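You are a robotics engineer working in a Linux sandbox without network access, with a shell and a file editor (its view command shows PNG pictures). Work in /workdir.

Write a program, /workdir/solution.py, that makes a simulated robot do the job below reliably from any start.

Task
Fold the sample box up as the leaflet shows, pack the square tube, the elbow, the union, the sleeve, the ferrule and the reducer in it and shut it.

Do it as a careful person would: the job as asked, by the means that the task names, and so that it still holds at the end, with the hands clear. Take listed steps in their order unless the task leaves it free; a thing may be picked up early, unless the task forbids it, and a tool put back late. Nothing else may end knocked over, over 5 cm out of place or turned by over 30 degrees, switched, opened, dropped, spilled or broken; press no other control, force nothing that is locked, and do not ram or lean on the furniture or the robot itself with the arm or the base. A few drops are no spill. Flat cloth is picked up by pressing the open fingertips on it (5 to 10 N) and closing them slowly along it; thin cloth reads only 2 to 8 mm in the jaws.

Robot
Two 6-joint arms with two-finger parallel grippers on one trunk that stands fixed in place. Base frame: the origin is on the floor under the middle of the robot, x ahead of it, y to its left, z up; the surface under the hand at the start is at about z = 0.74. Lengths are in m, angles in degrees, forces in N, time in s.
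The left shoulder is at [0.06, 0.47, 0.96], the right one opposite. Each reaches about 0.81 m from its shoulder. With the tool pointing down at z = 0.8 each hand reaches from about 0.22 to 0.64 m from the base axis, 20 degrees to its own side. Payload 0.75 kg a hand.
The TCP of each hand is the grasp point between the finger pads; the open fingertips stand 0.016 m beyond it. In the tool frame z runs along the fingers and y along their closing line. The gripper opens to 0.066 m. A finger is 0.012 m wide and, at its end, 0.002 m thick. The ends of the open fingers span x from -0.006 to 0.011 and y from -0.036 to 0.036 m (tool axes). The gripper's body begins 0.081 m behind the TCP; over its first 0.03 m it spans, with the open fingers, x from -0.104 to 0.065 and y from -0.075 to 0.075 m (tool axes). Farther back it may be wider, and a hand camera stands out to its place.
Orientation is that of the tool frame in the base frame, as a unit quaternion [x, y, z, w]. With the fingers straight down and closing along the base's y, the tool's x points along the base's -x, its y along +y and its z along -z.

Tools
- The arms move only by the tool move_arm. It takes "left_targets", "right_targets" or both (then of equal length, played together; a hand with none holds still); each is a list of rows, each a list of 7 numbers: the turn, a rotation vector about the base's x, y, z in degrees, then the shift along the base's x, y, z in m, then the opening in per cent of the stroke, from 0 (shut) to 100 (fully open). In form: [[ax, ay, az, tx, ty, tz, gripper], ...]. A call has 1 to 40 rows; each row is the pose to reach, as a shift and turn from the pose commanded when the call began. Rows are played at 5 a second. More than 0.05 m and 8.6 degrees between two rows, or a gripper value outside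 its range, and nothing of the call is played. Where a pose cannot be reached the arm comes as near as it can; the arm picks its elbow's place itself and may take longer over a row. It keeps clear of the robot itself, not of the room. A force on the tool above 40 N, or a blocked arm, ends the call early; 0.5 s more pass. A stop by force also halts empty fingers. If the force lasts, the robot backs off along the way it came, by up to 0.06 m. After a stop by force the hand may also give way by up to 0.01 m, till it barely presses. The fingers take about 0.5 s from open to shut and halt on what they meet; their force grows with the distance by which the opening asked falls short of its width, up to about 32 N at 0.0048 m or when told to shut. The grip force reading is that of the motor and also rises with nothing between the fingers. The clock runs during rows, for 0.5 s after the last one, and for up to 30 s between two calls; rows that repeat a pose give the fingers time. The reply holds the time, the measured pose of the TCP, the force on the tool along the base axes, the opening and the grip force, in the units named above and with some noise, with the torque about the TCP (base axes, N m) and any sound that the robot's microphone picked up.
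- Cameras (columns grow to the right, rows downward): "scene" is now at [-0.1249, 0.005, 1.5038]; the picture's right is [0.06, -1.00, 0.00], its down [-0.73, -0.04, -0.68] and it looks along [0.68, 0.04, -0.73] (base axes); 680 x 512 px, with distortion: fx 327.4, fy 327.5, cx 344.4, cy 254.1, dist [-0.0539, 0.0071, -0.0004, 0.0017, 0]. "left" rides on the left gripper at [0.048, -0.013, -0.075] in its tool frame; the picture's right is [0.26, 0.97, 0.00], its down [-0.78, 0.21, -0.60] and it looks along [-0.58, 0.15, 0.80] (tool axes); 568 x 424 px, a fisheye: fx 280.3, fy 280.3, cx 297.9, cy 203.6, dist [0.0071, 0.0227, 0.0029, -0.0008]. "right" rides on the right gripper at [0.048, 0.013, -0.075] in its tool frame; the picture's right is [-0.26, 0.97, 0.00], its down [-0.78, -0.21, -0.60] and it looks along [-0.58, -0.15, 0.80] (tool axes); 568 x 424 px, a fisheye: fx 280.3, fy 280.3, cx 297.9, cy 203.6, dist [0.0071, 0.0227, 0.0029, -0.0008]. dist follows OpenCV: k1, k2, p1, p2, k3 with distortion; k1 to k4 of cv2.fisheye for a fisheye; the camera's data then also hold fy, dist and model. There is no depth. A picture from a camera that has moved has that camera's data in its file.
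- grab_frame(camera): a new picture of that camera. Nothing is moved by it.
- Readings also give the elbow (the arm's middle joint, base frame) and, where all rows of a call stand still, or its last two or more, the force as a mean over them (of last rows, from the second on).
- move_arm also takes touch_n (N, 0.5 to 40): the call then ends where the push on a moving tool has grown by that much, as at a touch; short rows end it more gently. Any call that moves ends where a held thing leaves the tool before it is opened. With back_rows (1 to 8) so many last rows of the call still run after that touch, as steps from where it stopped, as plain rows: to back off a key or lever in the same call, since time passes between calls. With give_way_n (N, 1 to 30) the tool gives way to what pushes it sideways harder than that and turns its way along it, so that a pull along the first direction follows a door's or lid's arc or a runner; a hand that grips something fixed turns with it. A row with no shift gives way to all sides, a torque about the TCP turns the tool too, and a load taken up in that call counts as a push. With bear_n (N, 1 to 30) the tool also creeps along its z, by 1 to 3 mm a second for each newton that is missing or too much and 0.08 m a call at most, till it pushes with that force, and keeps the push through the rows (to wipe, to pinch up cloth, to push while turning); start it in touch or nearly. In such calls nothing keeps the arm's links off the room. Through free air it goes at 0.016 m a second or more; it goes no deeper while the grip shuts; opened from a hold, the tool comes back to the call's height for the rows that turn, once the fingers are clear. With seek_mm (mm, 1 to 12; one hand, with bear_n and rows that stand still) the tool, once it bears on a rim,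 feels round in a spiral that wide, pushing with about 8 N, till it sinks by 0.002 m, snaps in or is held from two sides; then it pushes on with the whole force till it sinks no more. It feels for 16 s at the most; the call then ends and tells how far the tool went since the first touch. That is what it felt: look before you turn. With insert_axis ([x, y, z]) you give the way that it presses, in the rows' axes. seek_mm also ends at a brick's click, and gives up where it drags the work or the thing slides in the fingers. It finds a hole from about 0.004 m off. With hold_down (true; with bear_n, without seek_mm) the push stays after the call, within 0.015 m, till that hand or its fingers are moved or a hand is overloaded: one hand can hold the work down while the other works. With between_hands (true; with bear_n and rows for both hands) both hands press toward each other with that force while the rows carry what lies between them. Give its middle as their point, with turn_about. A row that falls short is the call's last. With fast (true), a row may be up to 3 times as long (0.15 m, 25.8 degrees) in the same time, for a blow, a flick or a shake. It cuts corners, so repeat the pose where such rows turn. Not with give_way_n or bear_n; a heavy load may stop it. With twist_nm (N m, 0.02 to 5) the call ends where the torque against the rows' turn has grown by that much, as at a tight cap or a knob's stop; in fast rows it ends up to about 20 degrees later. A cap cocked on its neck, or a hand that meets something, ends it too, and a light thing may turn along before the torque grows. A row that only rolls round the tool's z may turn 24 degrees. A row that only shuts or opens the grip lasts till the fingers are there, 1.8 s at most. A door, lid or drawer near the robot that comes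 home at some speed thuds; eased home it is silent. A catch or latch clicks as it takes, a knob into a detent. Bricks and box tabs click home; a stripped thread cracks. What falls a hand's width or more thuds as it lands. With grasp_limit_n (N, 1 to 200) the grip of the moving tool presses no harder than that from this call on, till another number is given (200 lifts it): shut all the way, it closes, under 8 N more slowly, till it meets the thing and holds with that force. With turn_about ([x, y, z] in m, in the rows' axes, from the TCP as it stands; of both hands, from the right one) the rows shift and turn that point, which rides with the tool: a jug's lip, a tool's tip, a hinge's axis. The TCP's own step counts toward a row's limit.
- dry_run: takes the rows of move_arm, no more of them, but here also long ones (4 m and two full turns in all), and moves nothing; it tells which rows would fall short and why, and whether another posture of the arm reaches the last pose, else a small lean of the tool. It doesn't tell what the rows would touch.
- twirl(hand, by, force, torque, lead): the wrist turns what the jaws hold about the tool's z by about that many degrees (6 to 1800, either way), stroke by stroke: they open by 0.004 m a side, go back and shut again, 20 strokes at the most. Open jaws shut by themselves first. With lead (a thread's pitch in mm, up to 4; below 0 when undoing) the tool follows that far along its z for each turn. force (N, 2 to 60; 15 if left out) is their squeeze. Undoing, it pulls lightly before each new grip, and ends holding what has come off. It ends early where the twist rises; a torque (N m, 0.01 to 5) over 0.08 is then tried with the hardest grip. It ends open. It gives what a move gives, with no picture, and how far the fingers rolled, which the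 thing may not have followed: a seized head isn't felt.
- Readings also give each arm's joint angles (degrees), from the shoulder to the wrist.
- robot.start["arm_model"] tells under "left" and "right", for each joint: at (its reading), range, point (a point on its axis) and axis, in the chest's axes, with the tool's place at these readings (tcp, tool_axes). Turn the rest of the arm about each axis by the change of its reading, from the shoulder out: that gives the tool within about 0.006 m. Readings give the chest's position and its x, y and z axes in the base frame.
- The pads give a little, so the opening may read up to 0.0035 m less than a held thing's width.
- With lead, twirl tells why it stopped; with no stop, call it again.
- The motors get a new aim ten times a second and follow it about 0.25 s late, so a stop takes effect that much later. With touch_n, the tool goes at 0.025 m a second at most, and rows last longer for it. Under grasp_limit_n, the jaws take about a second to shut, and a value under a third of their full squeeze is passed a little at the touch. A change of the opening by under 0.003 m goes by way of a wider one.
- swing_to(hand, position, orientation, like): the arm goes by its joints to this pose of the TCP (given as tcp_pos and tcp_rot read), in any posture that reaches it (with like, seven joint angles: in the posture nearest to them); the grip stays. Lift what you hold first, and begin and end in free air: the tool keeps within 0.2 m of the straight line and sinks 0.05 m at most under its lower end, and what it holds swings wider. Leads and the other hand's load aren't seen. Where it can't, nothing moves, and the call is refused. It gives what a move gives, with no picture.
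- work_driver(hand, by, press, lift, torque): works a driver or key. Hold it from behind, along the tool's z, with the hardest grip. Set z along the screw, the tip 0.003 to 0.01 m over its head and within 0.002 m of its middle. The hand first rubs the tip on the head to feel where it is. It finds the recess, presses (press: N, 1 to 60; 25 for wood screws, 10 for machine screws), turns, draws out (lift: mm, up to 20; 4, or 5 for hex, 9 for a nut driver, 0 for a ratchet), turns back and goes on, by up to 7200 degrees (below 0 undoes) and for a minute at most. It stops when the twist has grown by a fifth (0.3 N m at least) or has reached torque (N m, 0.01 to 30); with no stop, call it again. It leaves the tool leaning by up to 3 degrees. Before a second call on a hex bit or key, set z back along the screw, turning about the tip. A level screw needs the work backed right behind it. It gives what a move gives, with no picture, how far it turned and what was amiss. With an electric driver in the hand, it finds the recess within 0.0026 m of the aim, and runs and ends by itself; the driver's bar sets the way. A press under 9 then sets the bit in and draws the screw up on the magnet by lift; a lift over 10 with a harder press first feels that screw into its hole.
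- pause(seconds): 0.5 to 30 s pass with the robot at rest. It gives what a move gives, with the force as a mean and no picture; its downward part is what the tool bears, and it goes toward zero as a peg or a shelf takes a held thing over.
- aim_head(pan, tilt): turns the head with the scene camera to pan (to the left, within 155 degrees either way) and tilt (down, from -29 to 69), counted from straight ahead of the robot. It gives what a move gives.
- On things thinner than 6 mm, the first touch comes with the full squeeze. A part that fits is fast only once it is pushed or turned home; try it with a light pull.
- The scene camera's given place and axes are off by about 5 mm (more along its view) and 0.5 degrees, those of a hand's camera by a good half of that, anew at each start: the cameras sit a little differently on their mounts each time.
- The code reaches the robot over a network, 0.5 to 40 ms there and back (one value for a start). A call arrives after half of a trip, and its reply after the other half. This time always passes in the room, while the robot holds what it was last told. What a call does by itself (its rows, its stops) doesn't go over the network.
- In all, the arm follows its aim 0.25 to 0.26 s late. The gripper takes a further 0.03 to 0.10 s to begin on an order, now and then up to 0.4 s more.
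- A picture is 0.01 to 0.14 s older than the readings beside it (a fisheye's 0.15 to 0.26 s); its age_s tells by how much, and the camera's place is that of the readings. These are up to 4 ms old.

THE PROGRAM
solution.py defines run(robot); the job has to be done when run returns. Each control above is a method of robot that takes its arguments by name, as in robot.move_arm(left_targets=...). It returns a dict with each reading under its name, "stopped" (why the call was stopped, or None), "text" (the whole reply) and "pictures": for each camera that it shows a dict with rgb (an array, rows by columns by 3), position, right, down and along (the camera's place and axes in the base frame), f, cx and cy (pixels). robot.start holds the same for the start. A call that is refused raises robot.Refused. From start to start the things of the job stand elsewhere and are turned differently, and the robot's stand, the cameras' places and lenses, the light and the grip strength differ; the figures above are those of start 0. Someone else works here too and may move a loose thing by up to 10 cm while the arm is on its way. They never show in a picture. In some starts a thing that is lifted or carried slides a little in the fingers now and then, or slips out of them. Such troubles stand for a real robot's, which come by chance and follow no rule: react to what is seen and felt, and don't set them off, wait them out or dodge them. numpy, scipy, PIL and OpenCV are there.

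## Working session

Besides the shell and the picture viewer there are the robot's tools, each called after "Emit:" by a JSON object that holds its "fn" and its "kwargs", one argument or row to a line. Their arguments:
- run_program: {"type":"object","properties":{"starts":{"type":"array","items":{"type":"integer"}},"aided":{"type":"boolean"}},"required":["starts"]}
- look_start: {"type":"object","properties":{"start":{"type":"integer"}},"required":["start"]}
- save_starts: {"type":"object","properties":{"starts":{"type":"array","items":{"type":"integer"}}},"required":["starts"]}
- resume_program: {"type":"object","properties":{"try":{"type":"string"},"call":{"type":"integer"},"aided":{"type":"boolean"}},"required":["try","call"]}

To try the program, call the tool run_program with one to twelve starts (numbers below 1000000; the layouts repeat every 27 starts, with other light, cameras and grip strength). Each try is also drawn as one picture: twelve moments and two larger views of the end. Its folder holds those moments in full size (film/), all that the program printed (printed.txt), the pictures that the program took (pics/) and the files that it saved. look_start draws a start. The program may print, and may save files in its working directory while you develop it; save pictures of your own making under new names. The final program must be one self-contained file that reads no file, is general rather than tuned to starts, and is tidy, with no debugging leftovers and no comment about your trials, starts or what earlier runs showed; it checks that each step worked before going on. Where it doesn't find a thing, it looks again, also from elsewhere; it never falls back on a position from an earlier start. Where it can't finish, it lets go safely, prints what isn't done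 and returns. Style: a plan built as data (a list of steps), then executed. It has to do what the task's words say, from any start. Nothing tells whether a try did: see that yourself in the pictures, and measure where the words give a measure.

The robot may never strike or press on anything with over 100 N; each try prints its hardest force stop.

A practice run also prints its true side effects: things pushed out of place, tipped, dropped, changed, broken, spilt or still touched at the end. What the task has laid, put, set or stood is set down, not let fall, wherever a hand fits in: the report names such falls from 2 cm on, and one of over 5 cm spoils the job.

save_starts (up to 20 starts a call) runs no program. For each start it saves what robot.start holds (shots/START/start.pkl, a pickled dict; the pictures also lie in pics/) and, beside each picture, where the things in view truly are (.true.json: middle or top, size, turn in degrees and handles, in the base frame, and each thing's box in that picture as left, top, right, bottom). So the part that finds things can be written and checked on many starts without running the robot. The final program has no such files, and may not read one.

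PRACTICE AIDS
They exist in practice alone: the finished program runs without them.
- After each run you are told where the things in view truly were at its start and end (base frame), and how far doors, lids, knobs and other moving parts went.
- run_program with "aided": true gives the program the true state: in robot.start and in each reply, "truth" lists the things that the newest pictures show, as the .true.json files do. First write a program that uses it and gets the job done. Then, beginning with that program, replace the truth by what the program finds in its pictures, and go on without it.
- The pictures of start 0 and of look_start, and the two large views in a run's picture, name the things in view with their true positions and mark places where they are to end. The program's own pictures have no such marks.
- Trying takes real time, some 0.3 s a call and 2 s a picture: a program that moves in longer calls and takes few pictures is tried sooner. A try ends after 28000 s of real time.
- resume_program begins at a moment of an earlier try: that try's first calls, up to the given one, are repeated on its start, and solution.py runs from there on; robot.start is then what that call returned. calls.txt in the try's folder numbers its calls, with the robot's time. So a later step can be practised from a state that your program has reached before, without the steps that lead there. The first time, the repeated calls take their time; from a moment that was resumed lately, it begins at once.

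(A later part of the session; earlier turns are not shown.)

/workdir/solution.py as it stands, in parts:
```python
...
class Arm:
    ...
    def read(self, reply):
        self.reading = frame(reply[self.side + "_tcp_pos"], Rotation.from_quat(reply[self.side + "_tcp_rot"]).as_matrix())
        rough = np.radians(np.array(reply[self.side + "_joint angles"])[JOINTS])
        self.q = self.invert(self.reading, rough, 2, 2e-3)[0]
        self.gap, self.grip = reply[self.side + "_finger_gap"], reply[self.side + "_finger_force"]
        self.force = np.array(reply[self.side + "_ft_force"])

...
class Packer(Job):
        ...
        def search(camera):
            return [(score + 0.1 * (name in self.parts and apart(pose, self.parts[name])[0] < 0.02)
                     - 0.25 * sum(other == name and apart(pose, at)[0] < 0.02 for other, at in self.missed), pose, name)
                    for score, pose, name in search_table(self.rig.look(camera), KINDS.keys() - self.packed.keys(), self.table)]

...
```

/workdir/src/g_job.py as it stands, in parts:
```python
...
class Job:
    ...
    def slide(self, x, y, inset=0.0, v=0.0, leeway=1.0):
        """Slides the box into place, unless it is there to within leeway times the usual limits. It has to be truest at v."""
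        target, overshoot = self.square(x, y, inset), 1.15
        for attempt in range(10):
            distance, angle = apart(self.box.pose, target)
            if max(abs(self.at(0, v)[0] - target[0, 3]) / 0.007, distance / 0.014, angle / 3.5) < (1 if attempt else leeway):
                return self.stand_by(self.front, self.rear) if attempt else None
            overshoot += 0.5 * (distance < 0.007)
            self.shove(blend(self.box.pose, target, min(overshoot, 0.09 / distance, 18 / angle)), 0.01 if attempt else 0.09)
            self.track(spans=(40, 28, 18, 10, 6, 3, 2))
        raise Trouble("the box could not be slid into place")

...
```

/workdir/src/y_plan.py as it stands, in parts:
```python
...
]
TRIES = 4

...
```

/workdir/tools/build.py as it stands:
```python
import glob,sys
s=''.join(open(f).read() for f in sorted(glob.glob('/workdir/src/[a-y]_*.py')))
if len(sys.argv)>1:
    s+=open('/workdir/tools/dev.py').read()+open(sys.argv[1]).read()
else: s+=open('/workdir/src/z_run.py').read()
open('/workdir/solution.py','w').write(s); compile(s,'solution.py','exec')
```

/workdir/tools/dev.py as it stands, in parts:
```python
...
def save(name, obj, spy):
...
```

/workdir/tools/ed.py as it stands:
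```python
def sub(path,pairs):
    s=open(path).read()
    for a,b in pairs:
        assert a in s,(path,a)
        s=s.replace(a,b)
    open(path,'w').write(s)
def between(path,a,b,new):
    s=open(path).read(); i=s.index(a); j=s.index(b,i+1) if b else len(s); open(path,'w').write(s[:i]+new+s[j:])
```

View /tmp/a.png

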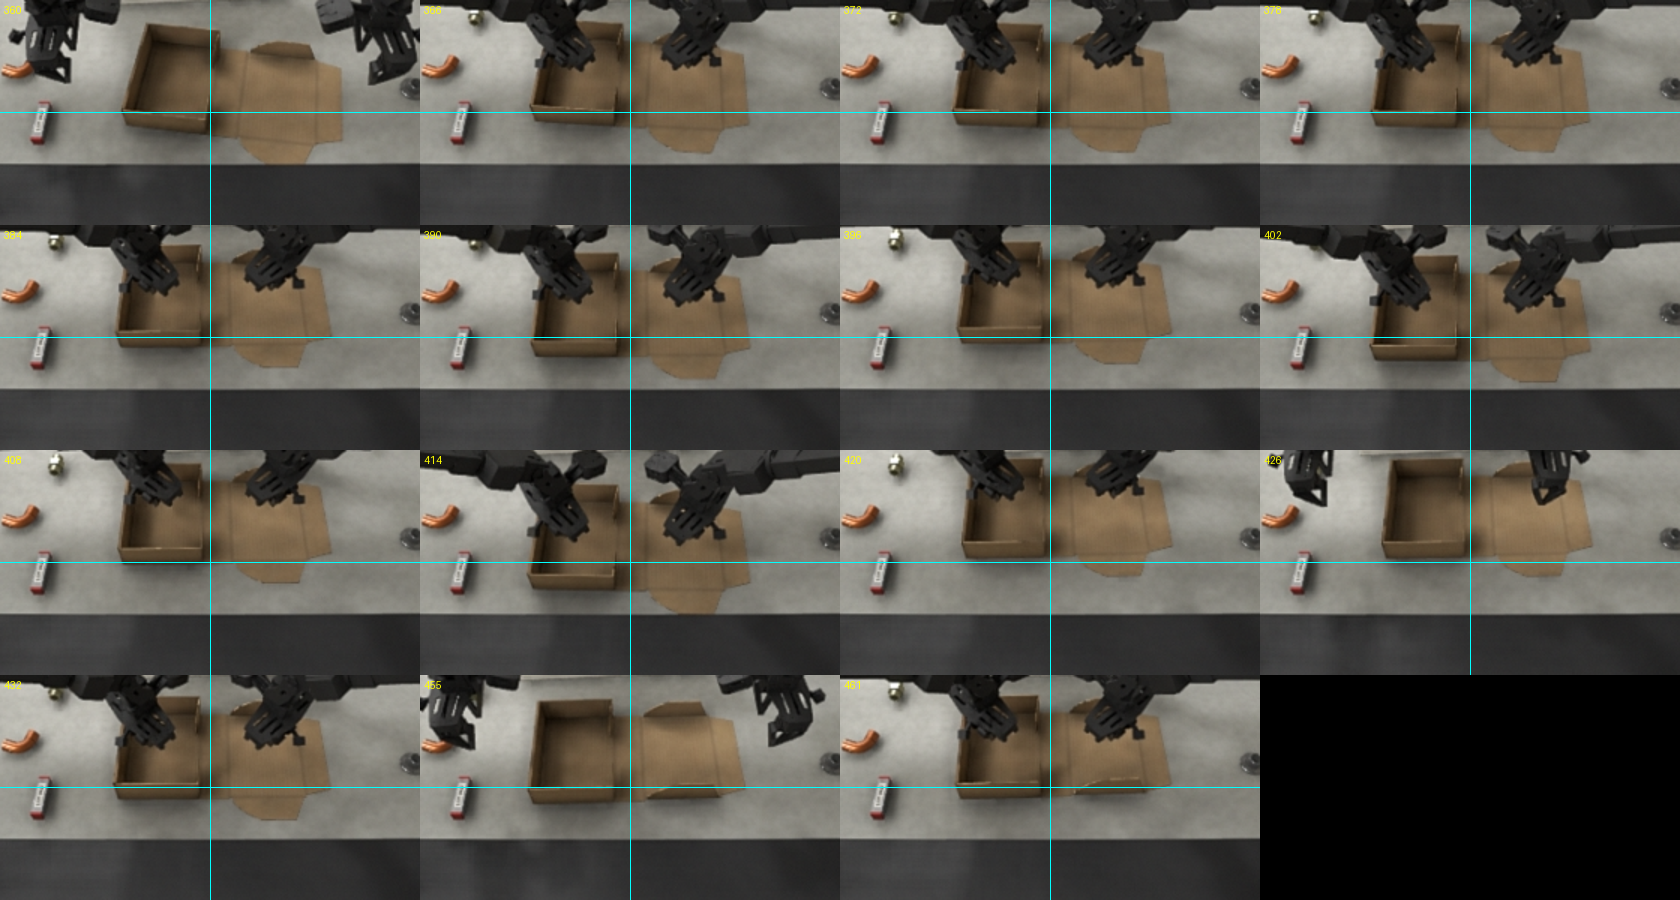

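```bash
cd /workdir; python3 - <<'E'
exec(open('tools/ed.py').read())
sub('src/g_job.py',[('            overshoot += 0.5 * (distance < 0.007)\n','            overshoot = overshoot + 0.5 if distance < 0.007 else 1.15\n')])
sub('src/y_plan.py',[('TRIES = 4','TRIES = 5')])
E
python3 tools/build.py; python3 tools/lint.py; python3 -m py_compile solution.py; diff keep/solution_100.py solution.py; cp solution.py keep/solution_101.py; cp -r src keep/src_101
```

```text
unused def run 1921
long [(1456, 152), (1607, 156), (1632, 155), (1639, 156), (1641, 155), (1813, 151), (1816, 151)]
1053c1053,1054
<             angles = max((angles | {name: angle} for angle in (angles[name], *range(-30 * ("ear" in name), 121, 10))),
---
>             possible = range(-30 * ("ear" in name), 91 if name in ("back", "lid") else 121, 10)
>             angles = max((angles | {name: angle} for angle in (angles[name], *possible)),
1314c1315
<             overshoot += 0.5 * (distance < 0.007)
---
>             overshoot = overshoot + 0.5 if distance < 0.007 else 1.15
1906c1907
< TRIES = 4
---
> TRIES = 5
```

Emit:
{"fn": "run_program", "kwargs": {
  "starts": [3014,3015,3016,3017,3018,3019,3020,3021,3022,3023,3024,3025]
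}}

```text
start 3014: the program ran to its end; ended at 982 s after 488 calls; force stops 0; side effects: none; picture: runs/101_start3014/film.png
truly, at the start (base frame, m): sample box middle [0.339, 0.029, 0.741], turned 163.0 degrees; square tube middle [0.289, 0.397, 0.75], turned -37.0 degrees; sample box inside top [0.338, 0.028, 0.742], turned 163.0 degrees; elbow middle [0.484, 0.348, 0.752], turned -105.0 degrees; union middle [0.67, 0.302, 0.755], turned -174.0 degrees; sleeve middle [0.508, -0.399, 0.75], turned 72.0 degrees; ferrule middle [0.458, -0.276, 0.751], turned -130.0 degrees; reducer middle [0.358, -0.288, 0.755], turned 143.0 degrees; sample box back wall middle [0.308, -0.068, 0.741], turned to -0.0 degrees (shut 90.0, open 0.0); sample box lid middle [0.279, -0.161, 0.741], turned to -0.0 degrees (shut 90.0, open 0.0); sample box left back ear middle [0.43, -0.105, 0.741], turned to 0.0 degrees (shut 90.0, open 0.0); sample box left lid wing middle [0.391, -0.2, 0.741], turned to 0.0 degrees (shut 90.0, open 0.0); sample box front wall middle [0.369, 0.126, 0.741], turned to -0.0 degrees (shut 90.0, open 0.0); sample box wall top middle [0.378, 0.154, 0.741], turned to -0.0 degrees (shut 90.0, open 0.0); sample box inner wall middle [0.387, 0.182, 0.741], turned to -0.0 degrees (shut 90.0, open 0.0); sample box right front ear middle [0.247, 0.164, 0.741], turned to -0.0 degrees (shut 90.0, open 0.0)
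truly, at the end (base frame, m): sample box middle [0.353, -0.001, 0.741], turned -179.0 degrees; sample box inside top [0.353, -0.003, 0.742], turned -179.0 degrees
truly, parts that move: sample box back wall turns from 90 (shut) to 0 (open) degrees: -0 at the start, -0.2 to 90.5 on the way, 87.8 at the end; sample box lid turns from 90 (shut) to 0 (open) degrees: -0 at the start, -0.7 to 93 on the way, 93 at the end; sample box left back ear turns from 90 (shut) to 0 (open) degrees: 0 at the start, -79.8 to 172 on the way, 89.6 at the end; sample box left lid wing turns from 90 (shut) to 0 (open) degrees: 0 at the start, 0 to 172 on the way, 91.3 at the end; sample box front wall turns from 90 (shut) to 0 (open) degrees: -0 at the start, -0.1 to 90.5 on the way, 89.6 at the end; sample box wall top turns from 90 (shut) to 0 (open) degrees: -0 at the start, -0.2 to 158.2 on the way, 96.9 at the end; sample box inner wall turns from 90 (shut) to 0 (open) degrees: -0 at the start, -0 to 108.3 on the way, 83.2 at the end; sample box right front ear turns from 90 (shut) to 0 (open) degrees: -0 at the start, -58.9 to 170.9 on the way, 89.6 at the end

start 3015: the program ran to its end; ended at 981 s after 485 calls; force stops 0; side effects: none; picture: runs/101_start3015/film.png
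truly, at the start (base frame, m): sample box middle [0.433, -0.17, 0.741], turned 10.0 degrees; square tube middle [0.364, 0.199, 0.75], turned -130.0 degrees; sample box inside top [0.433, -0.168, 0.742], turned 10.0 degrees; elbow middle [0.533, 0.253, 0.752], turned -96.0 degrees; union middle [0.337, 0.33, 0.755], turned -42.0 degrees; sleeve middle [0.526, -0.424, 0.75], turned -54.0 degrees; ferrule middle [0.306, -0.37, 0.751], turned 66.0 degrees; reducer middle [0.61, -0.503, 0.755], turned -29.0 degrees; sample box inner wall middle [0.461, -0.327, 0.741], turned to -0.0 degrees (shut 90.0, open 0.0); sample box wall top middle [0.456, -0.299, 0.741], turned to -0.0 degrees (shut 90.0, open 0.0); sample box front wall middle [0.451, -0.27, 0.741], turned to -0.0 degrees (shut 90.0, open 0.0); sample box left front ear middle [0.325, -0.292, 0.741], turned to -0.0 degrees (shut 90.0, open 0.0); sample box lid middle [0.398, 0.027, 0.741], turned to 0.0 degrees (shut 90.0, open 0.0); sample box right front ear middle [0.577, -0.247, 0.741], turned to -0.0 degrees (shut 90.0, open 0.0); sample box left side middle [0.307, -0.192, 0.741], turned to 0.0 degrees (shut 90.0, open 0.0); sample box left lid wing middle [0.28, 0.009, 0.741], turned to 0.0 degrees (shut 90.0, open 0.0)
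truly, at the end (base frame, m): sample box middle [0.355, 0.005, 0.741], turned 0.0 degrees; sample box inside top [0.355, 0.006, 0.742], turned 0.0 degrees
truly, parts that move: sample box inner wall turns from 90 (shut) to 0 (open) degrees: -0 at the start, -0 to 105.6 on the way, 85.6 at the end; sample box wall top turns from 90 (shut) to 0 (open) degrees: -0 at the start, -0.2 to 158 on the way, 93.7 at the end; sample box front wall turns from 90 (shut) to 0 (open) degrees: -0 at the start, -0.1 to 90.6 on the way, 89.5 at the end; sample box left front ear turns from 90 (shut) to 0 (open) degrees: -0 at the start, -60.5 to 172 on the way, 89.6 at the end; sample box lid turns from 90 (shut) to 0 (open) degrees: 0 at the start, -1.5 to 93.9 on the way, 93.9 at the end; sample box right front ear turns from 90 (shut) to 0 (open) degrees: -0 at the start, -75.3 to 171.7 on the way, 89.6 at the end; sample box left side turns from 90 (shut) to 0 (open) degrees: 0 at the start, 0 to 161.4 on the way, 89.5 at the end; sample box left lid wing turns from 90 (shut) to 0 (open) degrees: 0 at the start, 0 to 172 on the way, 91.6 at the end

start 3016: the program ran to its end; ended at 1009 s after 503 calls; force stops 0; side effects: none; picture: runs/101_start3016/film.png
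truly, at the start (base frame, m): sample box middle [0.461, 0.124, 0.741], turned 144.0 degrees; square tube middle [0.396, 0.368, 0.75], turned 67.0 degrees; sample box inside top [0.46, 0.123, 0.742], turned 144.0 degrees; elbow middle [0.596, 0.422, 0.752], turned -100.0 degrees; union middle [0.679, 0.32, 0.755], turned 152.0 degrees; sleeve middle [0.563, -0.26, 0.75], turned -91.0 degrees; ferrule middle [0.352, -0.371, 0.751], turned 1.0 degrees; reducer middle [0.419, -0.291, 0.755], turned 11.0 degrees; sample box lid flap middle [0.289, -0.115, 0.741], turned to 0.0 degrees (shut 90.0, open 0.0); sample box lid middle [0.344, -0.038, 0.741], turned to -0.0 degrees (shut 90.0, open 0.0); sample box left lid wing middle [0.438, -0.111, 0.741], turned to 0.0 degrees (shut 90.0, open 0.0); sample box right side middle [0.357, 0.199, 0.741], turned to 0.0 degrees (shut 90.0, open 0.0); sample box right lid wing middle [0.246, 0.028, 0.741], turned to 0.0 degrees (shut 90.0, open 0.0); sample box back wall middle [0.401, 0.041, 0.741], turned to -0.0 degrees (shut 90.0, open 0.0); sample box right front ear middle [0.417, 0.281, 0.741], turned to -0.0 degrees (shut 90.0, open 0.0); sample box right back ear middle [0.298, 0.116, 0.741], turned to 0.0 degrees (shut 90.0, open 0.0)
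truly, at the end (base frame, m): sample box middle [0.367, 0.003, 0.741], turned 179.0 degrees; sample box inside top [0.367, 0.002, 0.742], turned 179.0 degrees
truly, parts that move: sample box lid flap turns from 90 (shut) to 0 (open) degrees: 0 at the start, 0 to 123.6 on the way, 85.9 at the end; sample box lid turns from 90 (shut) to 0 (open) degrees: -0 at the start, -1.1 to 93 on the way, 93 at the end; sample box left lid wing turns from 90 (shut) to 0 (open) degrees: 0 at the start, 0 to 172 on the way, 91.2 at the end; sample box right side turns from 90 (shut) to 0 (open) degrees: 0 at the start, 0 to 160.5 on the way, 89.8 at the end; sample box right lid wing turns from 90 (shut) to 0 (open) degrees: 0 at the start, 0 to 172 on the way, 91.9 at the end; sample box back wall turns from 90 (shut) to 0 (open) degrees: -0 at the start, -0.2 to 90.5 on the way, 87.9 at the end; sample box right front ear turns from 90 (shut) to 0 (open) degrees: -0 at the start, -57.8 to 171.4 on the way, 89.6 at the end; sample box right back ear turns from 90 (shut) to 0 (open) degrees: 0 at the start, -68.8 to 172 on the way, 90.1 at the end

start 3017: the program ran to its end; ended at 1021 s after 506 calls; force stops 0; side effects: none; picture: runs/101_start3017/film.png
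truly, at the start (base frame, m): sample box middle [0.408, 0.06, 0.741], turned 144.0 degrees; square tube middle [0.328, 0.306, 0.75], turned 176.0 degrees; sample box inside top [0.407, 0.059, 0.742], turned 144.0 degrees; elbow middle [0.383, 0.388, 0.752], turned -136.0 degrees; union middle [0.42, 0.3, 0.755], turned -167.0 degrees; sleeve middle [0.496, -0.3, 0.75], turned -47.0 degrees; ferrule middle [0.424, -0.337, 0.751], turned -164.0 degrees; reducer middle [0.382, -0.539, 0.755], turned -154.0 degrees; sample box lid middle [0.291, -0.102, 0.741], turned to -0.0 degrees (shut 90.0, open 0.0); sample box left lid wing middle [0.385, -0.174, 0.741], turned to 0.0 degrees (shut 90.0, open 0.0); sample box back wall middle [0.348, -0.022, 0.741], turned to -0.0 degrees (shut 90.0, open 0.0); sample box lid flap middle [0.236, -0.178, 0.741], turned to 0.0 degrees (shut 90.0, open 0.0); sample box left back ear middle [0.453, -0.096, 0.741], turned to 0.0 degrees (shut 90.0, open 0.0); sample box right lid wing middle [0.193, -0.036, 0.741], turned to 0.0 degrees (shut 90.0, open 0.0); sample box right back ear middle [0.245, 0.053, 0.741], turned to 0.0 degrees (shut 90.0, open 0.0); sample box right side middle [0.304, 0.135, 0.741], turned to 0.0 degrees (shut 90.0, open 0.0)
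truly, at the end (base frame, m): sample box middle [0.352, -0.007, 0.741], turned 179.0 degrees; sample box inside top [0.352, -0.008, 0.742], turned 179.0 degrees
truly, parts that move: sample box lid turns from 90 (shut) to 0 (open) degrees: -0 at the start, -1.1 to 93 on the way, 93 at the end; sample box left lid wing turns from 90 (shut) to 0 (open) degrees: 0 at the start, 0 to 172 on the way, 91.6 at the end; sample box back wall turns from 90 (shut) to 0 (open) degrees: -0 at the start, -0.2 to 90.5 on the way, 87.9 at the end; sample box lid flap turns from 90 (shut) to 0 (open) degrees: 0 at the start, 0 to 123.6 on the way, 86.7 at the end; sample box left back ear turns from 90 (shut) to 0 (open) degrees: 0 at the start, -79.3 to 172 on the way, 90.5 at the end; sample box right lid wing turns from 90 (shut) to 0 (open) degrees: 0 at the start, 0 to 172 on the way, 91.8 at the end; sample box right back ear turns from 90 (shut) to 0 (open) degrees: 0 at the start, -70.1 to 172 on the way, 90 at the end; sample box right side turns from 90 (shut) to 0 (open) degrees: 0 at the start, 0 to 160.9 on the way, 89.8 at the end

start 3018: the program ran to its end; ended at 991 s after 489 calls; force stops 0; side effects: none; picture: runs/101_start3018/film.png
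truly, at the start (base frame, m): sample box middle [0.443, -0.021, 0.741], turned 175.0 degrees; square tube middle [0.545, 0.484, 0.75], turned -84.0 degrees; sample box inside top [0.443, -0.023, 0.742], turned 175.0 degrees; elbow middle [0.555, 0.383, 0.752], turned -129.0 degrees; union middle [0.582, 0.297, 0.755], turned 116.0 degrees; sleeve middle [0.316, -0.264, 0.752], turned 148.0 degrees; ferrule middle [0.578, -0.495, 0.751], turned -66.0 degrees; reducer middle [0.324, -0.342, 0.756], turned 129.0 degrees; sample box right back ear middle [0.307, -0.111, 0.741], turned to 0.0 degrees (shut 90.0, open 0.0); sample box back wall middle [0.434, -0.123, 0.741], turned to -0.0 degrees (shut 90.0, open 0.0); sample box right lid wing middle [0.307, -0.214, 0.741], turned to 0.0 degrees (shut 90.0, open 0.0); sample box right side middle [0.315, -0.01, 0.741], turned to 0.0 degrees (shut 90.0, open 0.0); sample box lid middle [0.425, -0.22, 0.741], turned to -0.0 degrees (shut 90.0, open 0.0); sample box inner wall middle [0.457, 0.138, 0.741], turned to -0.0 degrees (shut 90.0, open 0.0); sample box right front ear middle [0.324, 0.091, 0.741], turned to 0.0 degrees (shut 90.0, open 0.0); sample box wall top middle [0.454, 0.109, 0.741], turned to -0.0 degrees (shut 90.0, open 0.0)
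truly, at the end (base frame, m): sample box middle [0.356, 0.001, 0.741], turned 180.0 degrees; sample box inside top [0.356, 0.0, 0.742], turned 180.0 degrees
truly, parts that move: sample box right back ear turns from 90 (shut) to 0 (open) degrees: 0 at the start, -70.6 to 172 on the way, 89.7 at the end; sample box back wall turns from 90 (shut) to 0 (open) degrees: -0 at the start, -0.2 to 90.4 on the way, 87.9 at the end; sample box right lid wing turns from 90 (shut) to 0 (open) degrees: 0 at the start, 0 to 172 on the way, 91.5 at the end; sample box right side turns from 90 (shut) to 0 (open) degrees: 0 at the start, 0 to 161 on the way, 89.9 at the end; sample box lid turns from 90 (shut) to 0 (open) degrees: -0 at the start, -1.5 to 93.5 on the way, 93.5 at the end; sample box inner wall turns from 90 (shut) to 0 (open) degrees: -0 at the start, -0 to 105.7 on the way, 83.1 at the end; sample box right front ear turns from 90 (shut) to 0 (open) degrees: 0 at the start, -59.8 to 172 on the way, 89.6 at the end; sample box wall top turns from 90 (shut) to 0 (open) degrees: -0 at the start, -0.2 to 158.4 on the way, 96.9 at the end

start 3019: the program ran to its end; ended at 932 s after 442 calls; force stops 0; side effects: none; picture: runs/101_start3019/film.png
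truly, at the start (base frame, m): sample box middle [0.444, 0.057, 0.741], turned -178.0 degrees; square tube middle [0.313, 0.396, 0.75], turned 170.0 degrees; sample box inside top [0.444, 0.056, 0.742], turned -178.0 degrees; elbow middle [0.49, 0.423, 0.752], turned -120.0 degrees; union middle [0.727, 0.36, 0.755], turned -179.0 degrees; sleeve middle [0.49, -0.477, 0.75], turned -126.0 degrees; ferrule middle [0.632, -0.339, 0.751], turned -51.0 degrees; reducer middle [0.59, -0.237, 0.755], turned 87.0 degrees; sample box right lid wing middle [0.334, -0.151, 0.741], turned to 0.0 degrees (shut 90.0, open 0.0); sample box right back ear middle [0.321, -0.049, 0.741], turned to 0.0 degrees (shut 90.0, open 0.0); sample box lid middle [0.452, -0.142, 0.741], turned to 0.0 degrees (shut 90.0, open 0.0); sample box right front ear middle [0.313, 0.153, 0.741], turned to -0.0 degrees (shut 90.0, open 0.0); sample box right side middle [0.316, 0.052, 0.741], turned to 0.0 degrees (shut 90.0, open 0.0); sample box back wall middle [0.448, -0.044, 0.741], turned to -0.0 degrees (shut 90.0, open 0.0); sample box lid flap middle [0.456, -0.236, 0.741], turned to -0.0 degrees (shut 90.0, open 0.0); sample box front wall middle [0.44, 0.159, 0.741], turned to -0.0 degrees (shut 90.0, open 0.0)
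truly, at the end (base frame, m): sample box middle [0.356, -0.002, 0.741], turned -179.0 degrees; sample box inside top [0.356, -0.003, 0.742], turned -179.0 degrees
truly, parts that move: sample box right lid wing turns from 90 (shut) to 0 (open) degrees: 0 at the start, 0 to 172 on the way, 92 at the end; sample box right back ear turns from 90 (shut) to 0 (open) degrees: 0 at the start, -68.2 to 172 on the way, 89.6 at the end; sample box lid turns from 90 (shut) to 0 (open) degrees: 0 at the start, -1.3 to 92.8 on the way, 92.8 at the end; sample box right front ear turns from 90 (shut) to 0 (open) degrees: -0 at the start, -57.4 to 172 on the way, 89.6 at the end; sample box right side turns from 90 (shut) to 0 (open) degrees: 0 at the start, 0 to 160.3 on the way, 89.8 at the end; sample box back wall turns from 90 (shut) to 0 (open) degrees: -0 at the start, -0.2 to 90.5 on the way, 87.8 at the end; sample box lid flap turns from 90 (shut) to 0 (open) degrees: -0 at the start, -0 to 122.7 on the way, 86.4 at the end; sample box front wall turns from 90 (shut) to 0 (open) degrees: -0 at the start, -0.1 to 90.5 on the way, 89.5 at the end

start 3020: the program ran to its end; ended at 1026 s after 503 calls; force stops 0; side effects: none; picture: runs/101_start3020/film.png
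truly, at the start (base frame, m): sample box middle [0.317, 0.1, 0.741], turned -175.0 degrees; square tube middle [0.269, 0.384, 0.75], turned -106.0 degrees; sample box inside top [0.317, 0.099, 0.742], turned -175.0 degrees; elbow middle [0.438, 0.47, 0.752], turned -101.0 degrees; union middle [0.367, 0.391, 0.755], turned -161.0 degrees; sleeve middle [0.604, -0.307, 0.75], turned -13.0 degrees; ferrule middle [0.312, -0.223, 0.753], turned 122.0 degrees; reducer middle [0.306, -0.397, 0.755], turned 19.0 degrees; sample box left front ear middle [0.436, 0.212, 0.741], turned to -0.0 degrees (shut 90.0, open 0.0); sample box inner wall middle [0.304, 0.26, 0.741], turned to -0.0 degrees (shut 90.0, open 0.0); sample box wall top middle [0.307, 0.231, 0.741], turned to -0.0 degrees (shut 90.0, open 0.0); sample box front wall middle [0.309, 0.202, 0.741], turned to -0.0 degrees (shut 90.0, open 0.0); sample box left side middle [0.445, 0.111, 0.741], turned to -0.0 degrees (shut 90.0, open 0.0); sample box lid middle [0.333, -0.099, 0.741], turned to 0.0 degrees (shut 90.0, open 0.0); sample box right lid wing middle [0.216, -0.112, 0.741], turned to 0.0 degrees (shut 90.0, open 0.0); sample box back wall middle [0.326, -0.001, 0.741], turned to -0.0 degrees (shut 90.0, open 0.0)
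truly, at the end (base frame, m): sample box middle [0.351, -0.004, 0.741], turned 180.0 degrees; sample box inside top [0.351, -0.005, 0.742], turned 180.0 degrees
truly, parts that move: sample box left front ear turns from 90 (shut) to 0 (open) degrees: -0 at the start, -75.7 to 172 on the way, 89.6 at the end; sample box inner wall turns from 90 (shut) to 0 (open) degrees: -0 at the start, -0.2 to 103.3 on the way, 82.8 at the end; sample box wall top turns from 90 (shut) to 0 (open) degrees: -0 at the start, -0.2 to 158.5 on the way, 96.9 at the end; sample box front wall turns from 90 (shut) to 0 (open) degrees: -0 at the start, -0.1 to 90.5 on the way, 89.5 at the end; sample box left side turns from 90 (shut) to 0 (open) degrees: -0 at the start, -0 to 163.8 on the way, 89.8 at the end; sample box lid turns from 90 (shut) to 0 (open) degrees: 0 at the start, -1.2 to 93.1 on the way, 93.1 at the end; sample box right lid wing turns from 90 (shut) to 0 (open) degrees: 0 at the start, 0 to 172 on the way, 92 at the end; sample box back wall turns from 90 (shut) to 0 (open) degrees: -0 at the start, -0.2 to 90.4 on the way, 87.8 at the end

start 3021: the program ran to its end; ended at 1014 s after 490 calls; force stops 0; side effects: none; picture: runs/101_start3021/film.png
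truly, at the start (base frame, m): sample box middle [0.38, -0.057, 0.741], turned 1.0 degrees; square tube middle [0.636, 0.389, 0.75], turned -113.0 degrees; sample box inside top [0.38, -0.055, 0.742], turned 1.0 degrees; elbow middle [0.443, 0.312, 0.752], turned -121.0 degrees; union middle [0.59, 0.253, 0.755], turned -59.0 degrees; sleeve middle [0.522, -0.33, 0.75], turned 30.0 degrees; ferrule middle [0.657, -0.274, 0.751], turned -14.0 degrees; reducer middle [0.277, -0.266, 0.755], turned -168.0 degrees; sample box left front ear middle [0.254, -0.16, 0.741], turned to -0.0 degrees (shut 90.0, open 0.0); sample box front wall middle [0.382, -0.158, 0.741], turned to -0.0 degrees (shut 90.0, open 0.0); sample box wall top middle [0.382, -0.188, 0.741], turned to -0.0 degrees (shut 90.0, open 0.0); sample box inner wall middle [0.383, -0.217, 0.741], turned to -0.0 degrees (shut 90.0, open 0.0); sample box left side middle [0.252, -0.059, 0.741], turned to -0.0 degrees (shut 90.0, open 0.0); sample box right front ear middle [0.51, -0.156, 0.741], turned to -0.0 degrees (shut 90.0, open 0.0); sample box left back ear middle [0.251, 0.042, 0.741], turned to 0.0 degrees (shut 90.0, open 0.0); sample box back wall middle [0.379, 0.045, 0.741], turned to -0.0 degrees (shut 90.0, open 0.0)
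truly, at the end (base frame, m): sample box middle [0.353, 0.001, 0.741], turned 0.0 degrees; sample box inside top [0.353, 0.002, 0.742], turned 0.0 degrees
truly, parts that move: sample box left front ear turns from 90 (shut) to 0 (open) degrees: -0 at the start, -58.8 to 172 on the way, 89.6 at the end; sample box front wall turns from 90 (shut) to 0 (open) degrees: -0 at the start, -0.1 to 90.6 on the way, 89.6 at the end; sample box wall top turns from 90 (shut) to 0 (open) degrees: -0 at the start, -0.2 to 158.5 on the way, 96.4 at the end; sample box inner wall turns from 90 (shut) to 0 (open) degrees: -0 at the start, -0 to 105.6 on the way, 83.4 at the end; sample box left side turns from 90 (shut) to 0 (open) degrees: -0 at the start, -0 to 160.8 on the way, 89.8 at the end; sample box right front ear turns from 90 (shut) to 0 (open) degrees: -0 at the start, -76 to 172 on the way, 89.6 at the end; sample box left back ear turns from 90 (shut) to 0 (open) degrees: 0 at the start, -69.8 to 172 on the way, 89.9 at the end; sample box back wall turns from 90 (shut) to 0 (open) degrees: -0 at the start, -0.2 to 90.5 on the way, 87.9 at the end

start 3022: the program ran to its end; ended at 969 s after 483 calls; force stops 0; side effects: none; picture: runs/101_start3022/film.png
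truly, at the start (base frame, m): sample box middle [0.46, 0.081, 0.741], turned 173.0 degrees; square tube middle [0.299, 0.3, 0.75], turned 161.0 degrees; sample box inside top [0.46, 0.08, 0.742], turned 173.0 degrees; elbow middle [0.465, 0.382, 0.752], turned -145.0 degrees; union middle [0.581, 0.359, 0.755], turned 17.0 degrees; sleeve middle [0.36, -0.311, 0.75], turned -22.0 degrees; ferrule middle [0.707, -0.209, 0.751], turned -86.0 degrees; reducer middle [0.733, -0.409, 0.755], turned -156.0 degrees; sample box right front ear middle [0.345, 0.197, 0.741], turned to -0.0 degrees (shut 90.0, open 0.0); sample box right side middle [0.333, 0.096, 0.741], turned to 0.0 degrees (shut 90.0, open 0.0); sample box front wall middle [0.472, 0.182, 0.741], turned to -0.0 degrees (shut 90.0, open 0.0); sample box wall top middle [0.475, 0.211, 0.741], turned to -0.0 degrees (shut 90.0, open 0.0); sample box inner wall middle [0.479, 0.24, 0.741], turned to -0.0 degrees (shut 90.0, open 0.0); sample box right back ear middle [0.321, -0.005, 0.741], turned to 0.0 degrees (shut 90.0, open 0.0); sample box left front ear middle [0.599, 0.167, 0.741], turned to -0.0 degrees (shut 90.0, open 0.0); sample box back wall middle [0.448, -0.02, 0.741], turned to -0.0 degrees (shut 90.0, open 0.0)
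truly, at the end (base frame, m): sample box middle [0.35, 0.003, 0.741], turned 180.0 degrees; sample box inside top [0.35, 0.001, 0.742], turned 180.0 degrees
truly, parts that move: sample box right front ear turns from 90 (shut) to 0 (open) degrees: -0 at the start, -58.9 to 172 on the way, 89.6 at the end; sample box right side turns from 90 (shut) to 0 (open) degrees: 0 at the start, 0 to 160.8 on the way, 89.7 at the end; sample box front wall turns from 90 (shut) to 0 (open) degrees: -0 at the start, -0.1 to 90.5 on the way, 89.5 at the end; sample box wall top turns from 90 (shut) to 0 (open) degrees: -0 at the start, -0.2 to 158.1 on the way, 95.2 at the end; sample box inner wall turns from 90 (shut) to 0 (open) degrees: -0 at the start, -0 to 107.6 on the way, 84.1 at the end; sample box right back ear turns from 90 (shut) to 0 (open) degrees: 0 at the start, -69.8 to 172 on the way, 89.5 at the end; sample box left front ear turns from 90 (shut) to 0 (open) degrees: -0 at the start, -73.6 to 172 on the way, 89.6 at the end; sample box back wall turns from 90 (shut) to 0 (open) degrees: -0 at the start, -0.2 to 90.5 on the way, 87.9 at the end

start 3023: the program ran to its end; ended at 979 s after 491 calls; force stops 0; side effects: none; picture: runs/101_start3023/film.png
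truly, at the start (base frame, m): sample box middle [0.439, -0.064, 0.741], turned 173.0 degrees; square tube middle [0.371, 0.415, 0.75], turned -145.0 degrees; sample box inside top [0.439, -0.065, 0.742], turned 173.0 degrees; elbow middle [0.419, 0.255, 0.752], turned -100.0 degrees; union middle [0.333, 0.186, 0.755], turned -42.0 degrees; sleeve middle [0.486, -0.471, 0.75], turned -96.0 degrees; ferrule middle [0.294, -0.448, 0.751], turned 114.0 degrees; reducer middle [0.405, -0.431, 0.755], turned 156.0 degrees; sample box right front ear middle [0.325, 0.053, 0.741], turned to -0.0 degrees (shut 90.0, open 0.0); sample box lid middle [0.413, -0.262, 0.741], turned to 0.0 degrees (shut 90.0, open 0.0); sample box lid flap middle [0.401, -0.355, 0.741], turned to -0.0 degrees (shut 90.0, open 0.0); sample box front wall middle [0.452, 0.037, 0.741], turned to -0.0 degrees (shut 90.0, open 0.0); sample box wall top middle [0.456, 0.066, 0.741], turned to -0.0 degrees (shut 90.0, open 0.0); sample box right side middle [0.312, -0.048, 0.741], turned to 0.0 degrees (shut 90.0, open 0.0); sample box inner wall middle [0.459, 0.095, 0.741], turned to -0.0 degrees (shut 90.0, open 0.0); sample box left lid wing middle [0.53, -0.281, 0.741], turned to 0.0 degrees (shut 90.0, open 0.0)
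truly, at the end (base frame, m): sample box middle [0.355, -0.005, 0.741], turned -179.0 degrees; sample box inside top [0.355, -0.006, 0.742], turned -179.0 degrees
truly, parts that move: sample box right front ear turns from 90 (shut) to 0 (open) degrees: -0 at the start, -58 to 171.8 on the way, 89.6 at the end; sample box lid turns from 90 (shut) to 0 (open) degrees: 0 at the start, -0.7 to 93.7 on the way, 93.7 at the end; sample box lid flap turns from 90 (shut) to 0 (open) degrees: -0 at the start, -0 to 124.4 on the way, 85.2 at the end; sample box front wall turns from 90 (shut) to 0 (open) degrees: -0 at the start, -0.2 to 90.5 on the way, 89.6 at the end; sample box wall top turns from 90 (shut) to 0 (open) degrees: -0 at the start, -0.2 to 158 on the way, 96.9 at the end; sample box right side turns from 90 (shut) to 0 (open) degrees: 0 at the start, 0 to 160.6 on the way, 89.8 at the end; sample box inner wall turns from 90 (shut) to 0 (open) degrees: -0 at the start, -0 to 108 on the way, 83.2 at the end; sample box left lid wing turns from 90 (shut) to 0 (open) degrees: 0 at the start, 0 to 172 on the way, 91.3 at the end

start 3024: the program ran to its end; ended at 1019 s after 511 calls; force stops 0; side effects: none; picture: runs/101_start3024/film.png
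truly, at the start (base frame, m): sample box middle [0.427, -0.007, 0.741], turned 45.0 degrees; square tube middle [0.364, 0.471, 0.75], turned 99.0 degrees; sample box inside top [0.426, -0.006, 0.742], turned 45.0 degrees; elbow middle [0.533, 0.265, 0.752], turned -130.0 degrees; union middle [0.372, 0.302, 0.755], turned 70.0 degrees; sleeve middle [0.295, -0.196, 0.75], turned 131.0 degrees; ferrule middle [0.484, -0.36, 0.751], turned -45.0 degrees; reducer middle [0.404, -0.33, 0.755], turned 157.0 degrees; sample box left side middle [0.336, -0.098, 0.741], turned to 0.0 degrees (shut 90.0, open 0.0); sample box left front ear middle [0.408, -0.169, 0.741], turned to -0.0 degrees (shut 90.0, open 0.0); sample box left back ear middle [0.265, -0.026, 0.741], turned to 0.0 degrees (shut 90.0, open 0.0); sample box lid middle [0.286, 0.134, 0.741], turned to -0.0 degrees (shut 90.0, open 0.0); sample box back wall middle [0.355, 0.065, 0.741], turned to -0.0 degrees (shut 90.0, open 0.0); sample box right lid wing middle [0.367, 0.221, 0.741], turned to 0.0 degrees (shut 90.0, open 0.0); sample box front wall middle [0.499, -0.079, 0.741], turned to -0.0 degrees (shut 90.0, open 0.0); sample box lid flap middle [0.219, 0.201, 0.741], turned to 0.0 degrees (shut 90.0, open 0.0)
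truly, at the end (base frame, m): sample box middle [0.345, 0.002, 0.741], turned 0.0 degrees; sample box inside top [0.345, 0.003, 0.742], turned 0.0 degrees
truly, parts that move: sample box left side turns from 90 (shut) to 0 (open) degrees: 0 at the start, 0 to 161.1 on the way, 89.8 at the end; sample box left front ear turns from 90 (shut) to 0 (open) degrees: -0 at the start, -59.1 to 172 on the way, 89.6 at the end; sample box left back ear turns from 90 (shut) to 0 (open) degrees: 0 at the start, -70.8 to 172 on the way, 89.7 at the end; sample box lid turns from 90 (shut) to 0 (open) degrees: -0 at the start, -0.8 to 93.3 on the way, 93.3 at the end; sample box back wall turns from 90 (shut) to 0 (open) degrees: -0 at the start, -0.3 to 90.4 on the way, 87.9 at the end; sample box right lid wing turns from 90 (shut) to 0 (open) degrees: 0 at the start, 0 to 172 on the way, 91.5 at the end; sample box front wall turns from 90 (shut) to 0 (open) degrees: -0 at the start, -0.1 to 89.9 on the way, 89.5 at the end; sample box lid flap turns from 90 (shut) to 0 (open) degrees: 0 at the start, 0 to 123.9 on the way, 86 at the end

start 3025: the program ran to its end; ended at 1069 s after 540 calls; force stops 0; side effects: none; picture: runs/101_start3025/film.png
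truly, at the start (base frame, m): sample box middle [0.44, 0.082, 0.741], turned 152.0 degrees; square tube middle [0.676, 0.375, 0.75], turned 108.0 degrees; sample box inside top [0.439, 0.081, 0.742], turned 152.0 degrees; elbow middle [0.336, 0.414, 0.752], turned -100.0 degrees; union middle [0.562, 0.482, 0.755], turned 177.0 degrees; sleeve middle [0.266, -0.405, 0.75], turned 170.0 degrees; ferrule middle [0.557, -0.271, 0.751], turned 167.0 degrees; reducer middle [0.464, -0.294, 0.755], turned 86.0 degrees; sample box right side middle [0.327, 0.142, 0.741], turned to 0.0 degrees (shut 90.0, open 0.0); sample box right front ear middle [0.374, 0.232, 0.741], turned to -0.0 degrees (shut 90.0, open 0.0); sample box right back ear middle [0.28, 0.052, 0.741], turned to 0.0 degrees (shut 90.0, open 0.0); sample box right lid wing middle [0.241, -0.043, 0.741], turned to 0.0 degrees (shut 90.0, open 0.0); sample box lid middle [0.347, -0.094, 0.741], turned to 0.0 degrees (shut 90.0, open 0.0); sample box front wall middle [0.487, 0.173, 0.741], turned to -0.0 degrees (shut 90.0, open 0.0); sample box back wall middle [0.393, -0.008, 0.741], turned to -0.0 degrees (shut 90.0, open 0.0); sample box lid flap middle [0.303, -0.178, 0.741], turned to -0.0 degrees (shut 90.0, open 0.0)
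truly, at the end (base frame, m): sample box middle [0.349, 0.002, 0.741], turned 180.0 degrees; sample box inside top [0.349, 0.001, 0.742], turned 180.0 degrees
truly, parts that move: sample box right side turns from 90 (shut) to 0 (open) degrees: 0 at the start, 0 to 161.3 on the way, 90.5 at the end; sample box right front ear turns from 90 (shut) to 0 (open) degrees: -0 at the start, -59.8 to 171.9 on the way, 89.6 at the end; sample box right back ear turns from 90 (shut) to 0 (open) degrees: 0 at the start, -71.6 to 171.3 on the way, 89.7 at the end; sample box right lid wing turns from 90 (shut) to 0 (open) degrees: 0 at the start, 0 to 172 on the way, 91.6 at the end; sample box lid turns from 90 (shut) to 0 (open) degrees: 0 at the start, -0.6 to 93.1 on the way, 93.1 at the end; sample box front wall turns from 90 (shut) to 0 (open) degrees: -0 at the start, -0.1 to 90.5 on the way, 89.5 at the end; sample box back wall turns from 90 (shut) to 0 (open) degrees: -0 at the start, -0.4 to 90.5 on the way, 87.8 at the end; sample box lid flap turns from 90 (shut) to 0 (open) degrees: -0 at the start, -0 to 123.6 on the way, 86.8 at the end
```

```bash
cd /workdir; cmp solution.py runs/101_start3025/solution.py && cmp solution.py keep/solution_101.py && echo same; wc -c runs/101_start*/printed.txt | tail -13; grep -n -i -E "truth|pickle|open\(|debug|TODO|np\.load|imread" solution.py; grep -n "^\s*#" solution.py | cut -c1-150; python3 - <<'E'
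import glob,re,numpy as np
from PIL import Image,ImageDraw
n=lambda p:int(re.search(r'(\d+)_\w+\.png',p)[1])
A=[];B=[]
for s in range(3014,3026):
    d=f'runs/101_start{s}'
    P=sorted(glob.glob(d+'/pics/*.png')); sc={n(p) for p in P if 'scene' in p}
    lone=[p for p in P if 'scene' not in p and not ({n(p)-1,n(p)-2}&sc)]
    for p in (lone[-3],lone[-1]):
        a=Image.open(p).convert('RGB').rotate(180).crop((70,120,568,424)).resize((320,195)); ImageDraw.Draw(a).text((4,4),f'{s} {n(p)}',fill='yellow'); A.append(np.array(a))
    f=Image.open(d+'/film.png').convert('RGB').crop((90,700,570,880)).resize((600,225)); ImageDraw.Draw(f).text((4,4),str(s),fill='red'); B.append(np.array(f))
Image.fromarray(np.vstack([np.hstack(A[i:i+6]) for i in range(0,24,6)])).save('/tmp/trays101.png')
Image.fromarray(np.vstack([np.hstack(B[i:i+3]) for i in (0,3,6,9)])).save('/tmp/ends101.png')
E
```

```text
same
0 runs/101_start3014/printed.txt
0 runs/101_start3015/printed.txt
0 runs/101_start3016/printed.txt
0 runs/101_start3017/printed.txt
0 runs/101_start3018/printed.txt
0 runs/101_start3019/printed.txt
0 runs/101_start3020/printed.txt
0 runs/101_start3021/printed.txt
0 runs/101_start3022/printed.txt
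0 runs/101_start3023/printed.txt
0 runs/101_start3024/printed.txt
0 runs/101_start3025/printed.txt
0 total
27:# ---------------------------------------------------------------- geometry
93:# ---------------------------------------------------------------- pictures
167:# ---------------------------------------------------------------- arms
351:# ---------------------------------------------------------------- the box
570:# ---------------------------------------------------------------- the robot
731:# ---------------------------------------------------------------- calibration
733:# The left hand's views of the blank (x, y, z, yaw, lean, roll); the right hand mirrors them.
783:# ---------------------------------------------------------------- the parts
815:# The tube is taken by its end only where its middle is out of reach.
817:# The elbow is best taken by a straight end: in its bend a finger can get wedged.
850:# Colours against the table's: log red/green, log green/blue, log brightness, and how far each may stray.
996:# ---------------------------------------------------------------- following the box
1065:# ---------------------------------------------------------------- hand poses
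1133:# ---------------------------------------------------------------- the job
1645:# ---------------------------------------------------------------- moving the parts
1647:# Where each part fits into the tray with room for the fingers: x and y from its middle, and the turn.
1846:# ---------------------------------------------------------------- the plan
```

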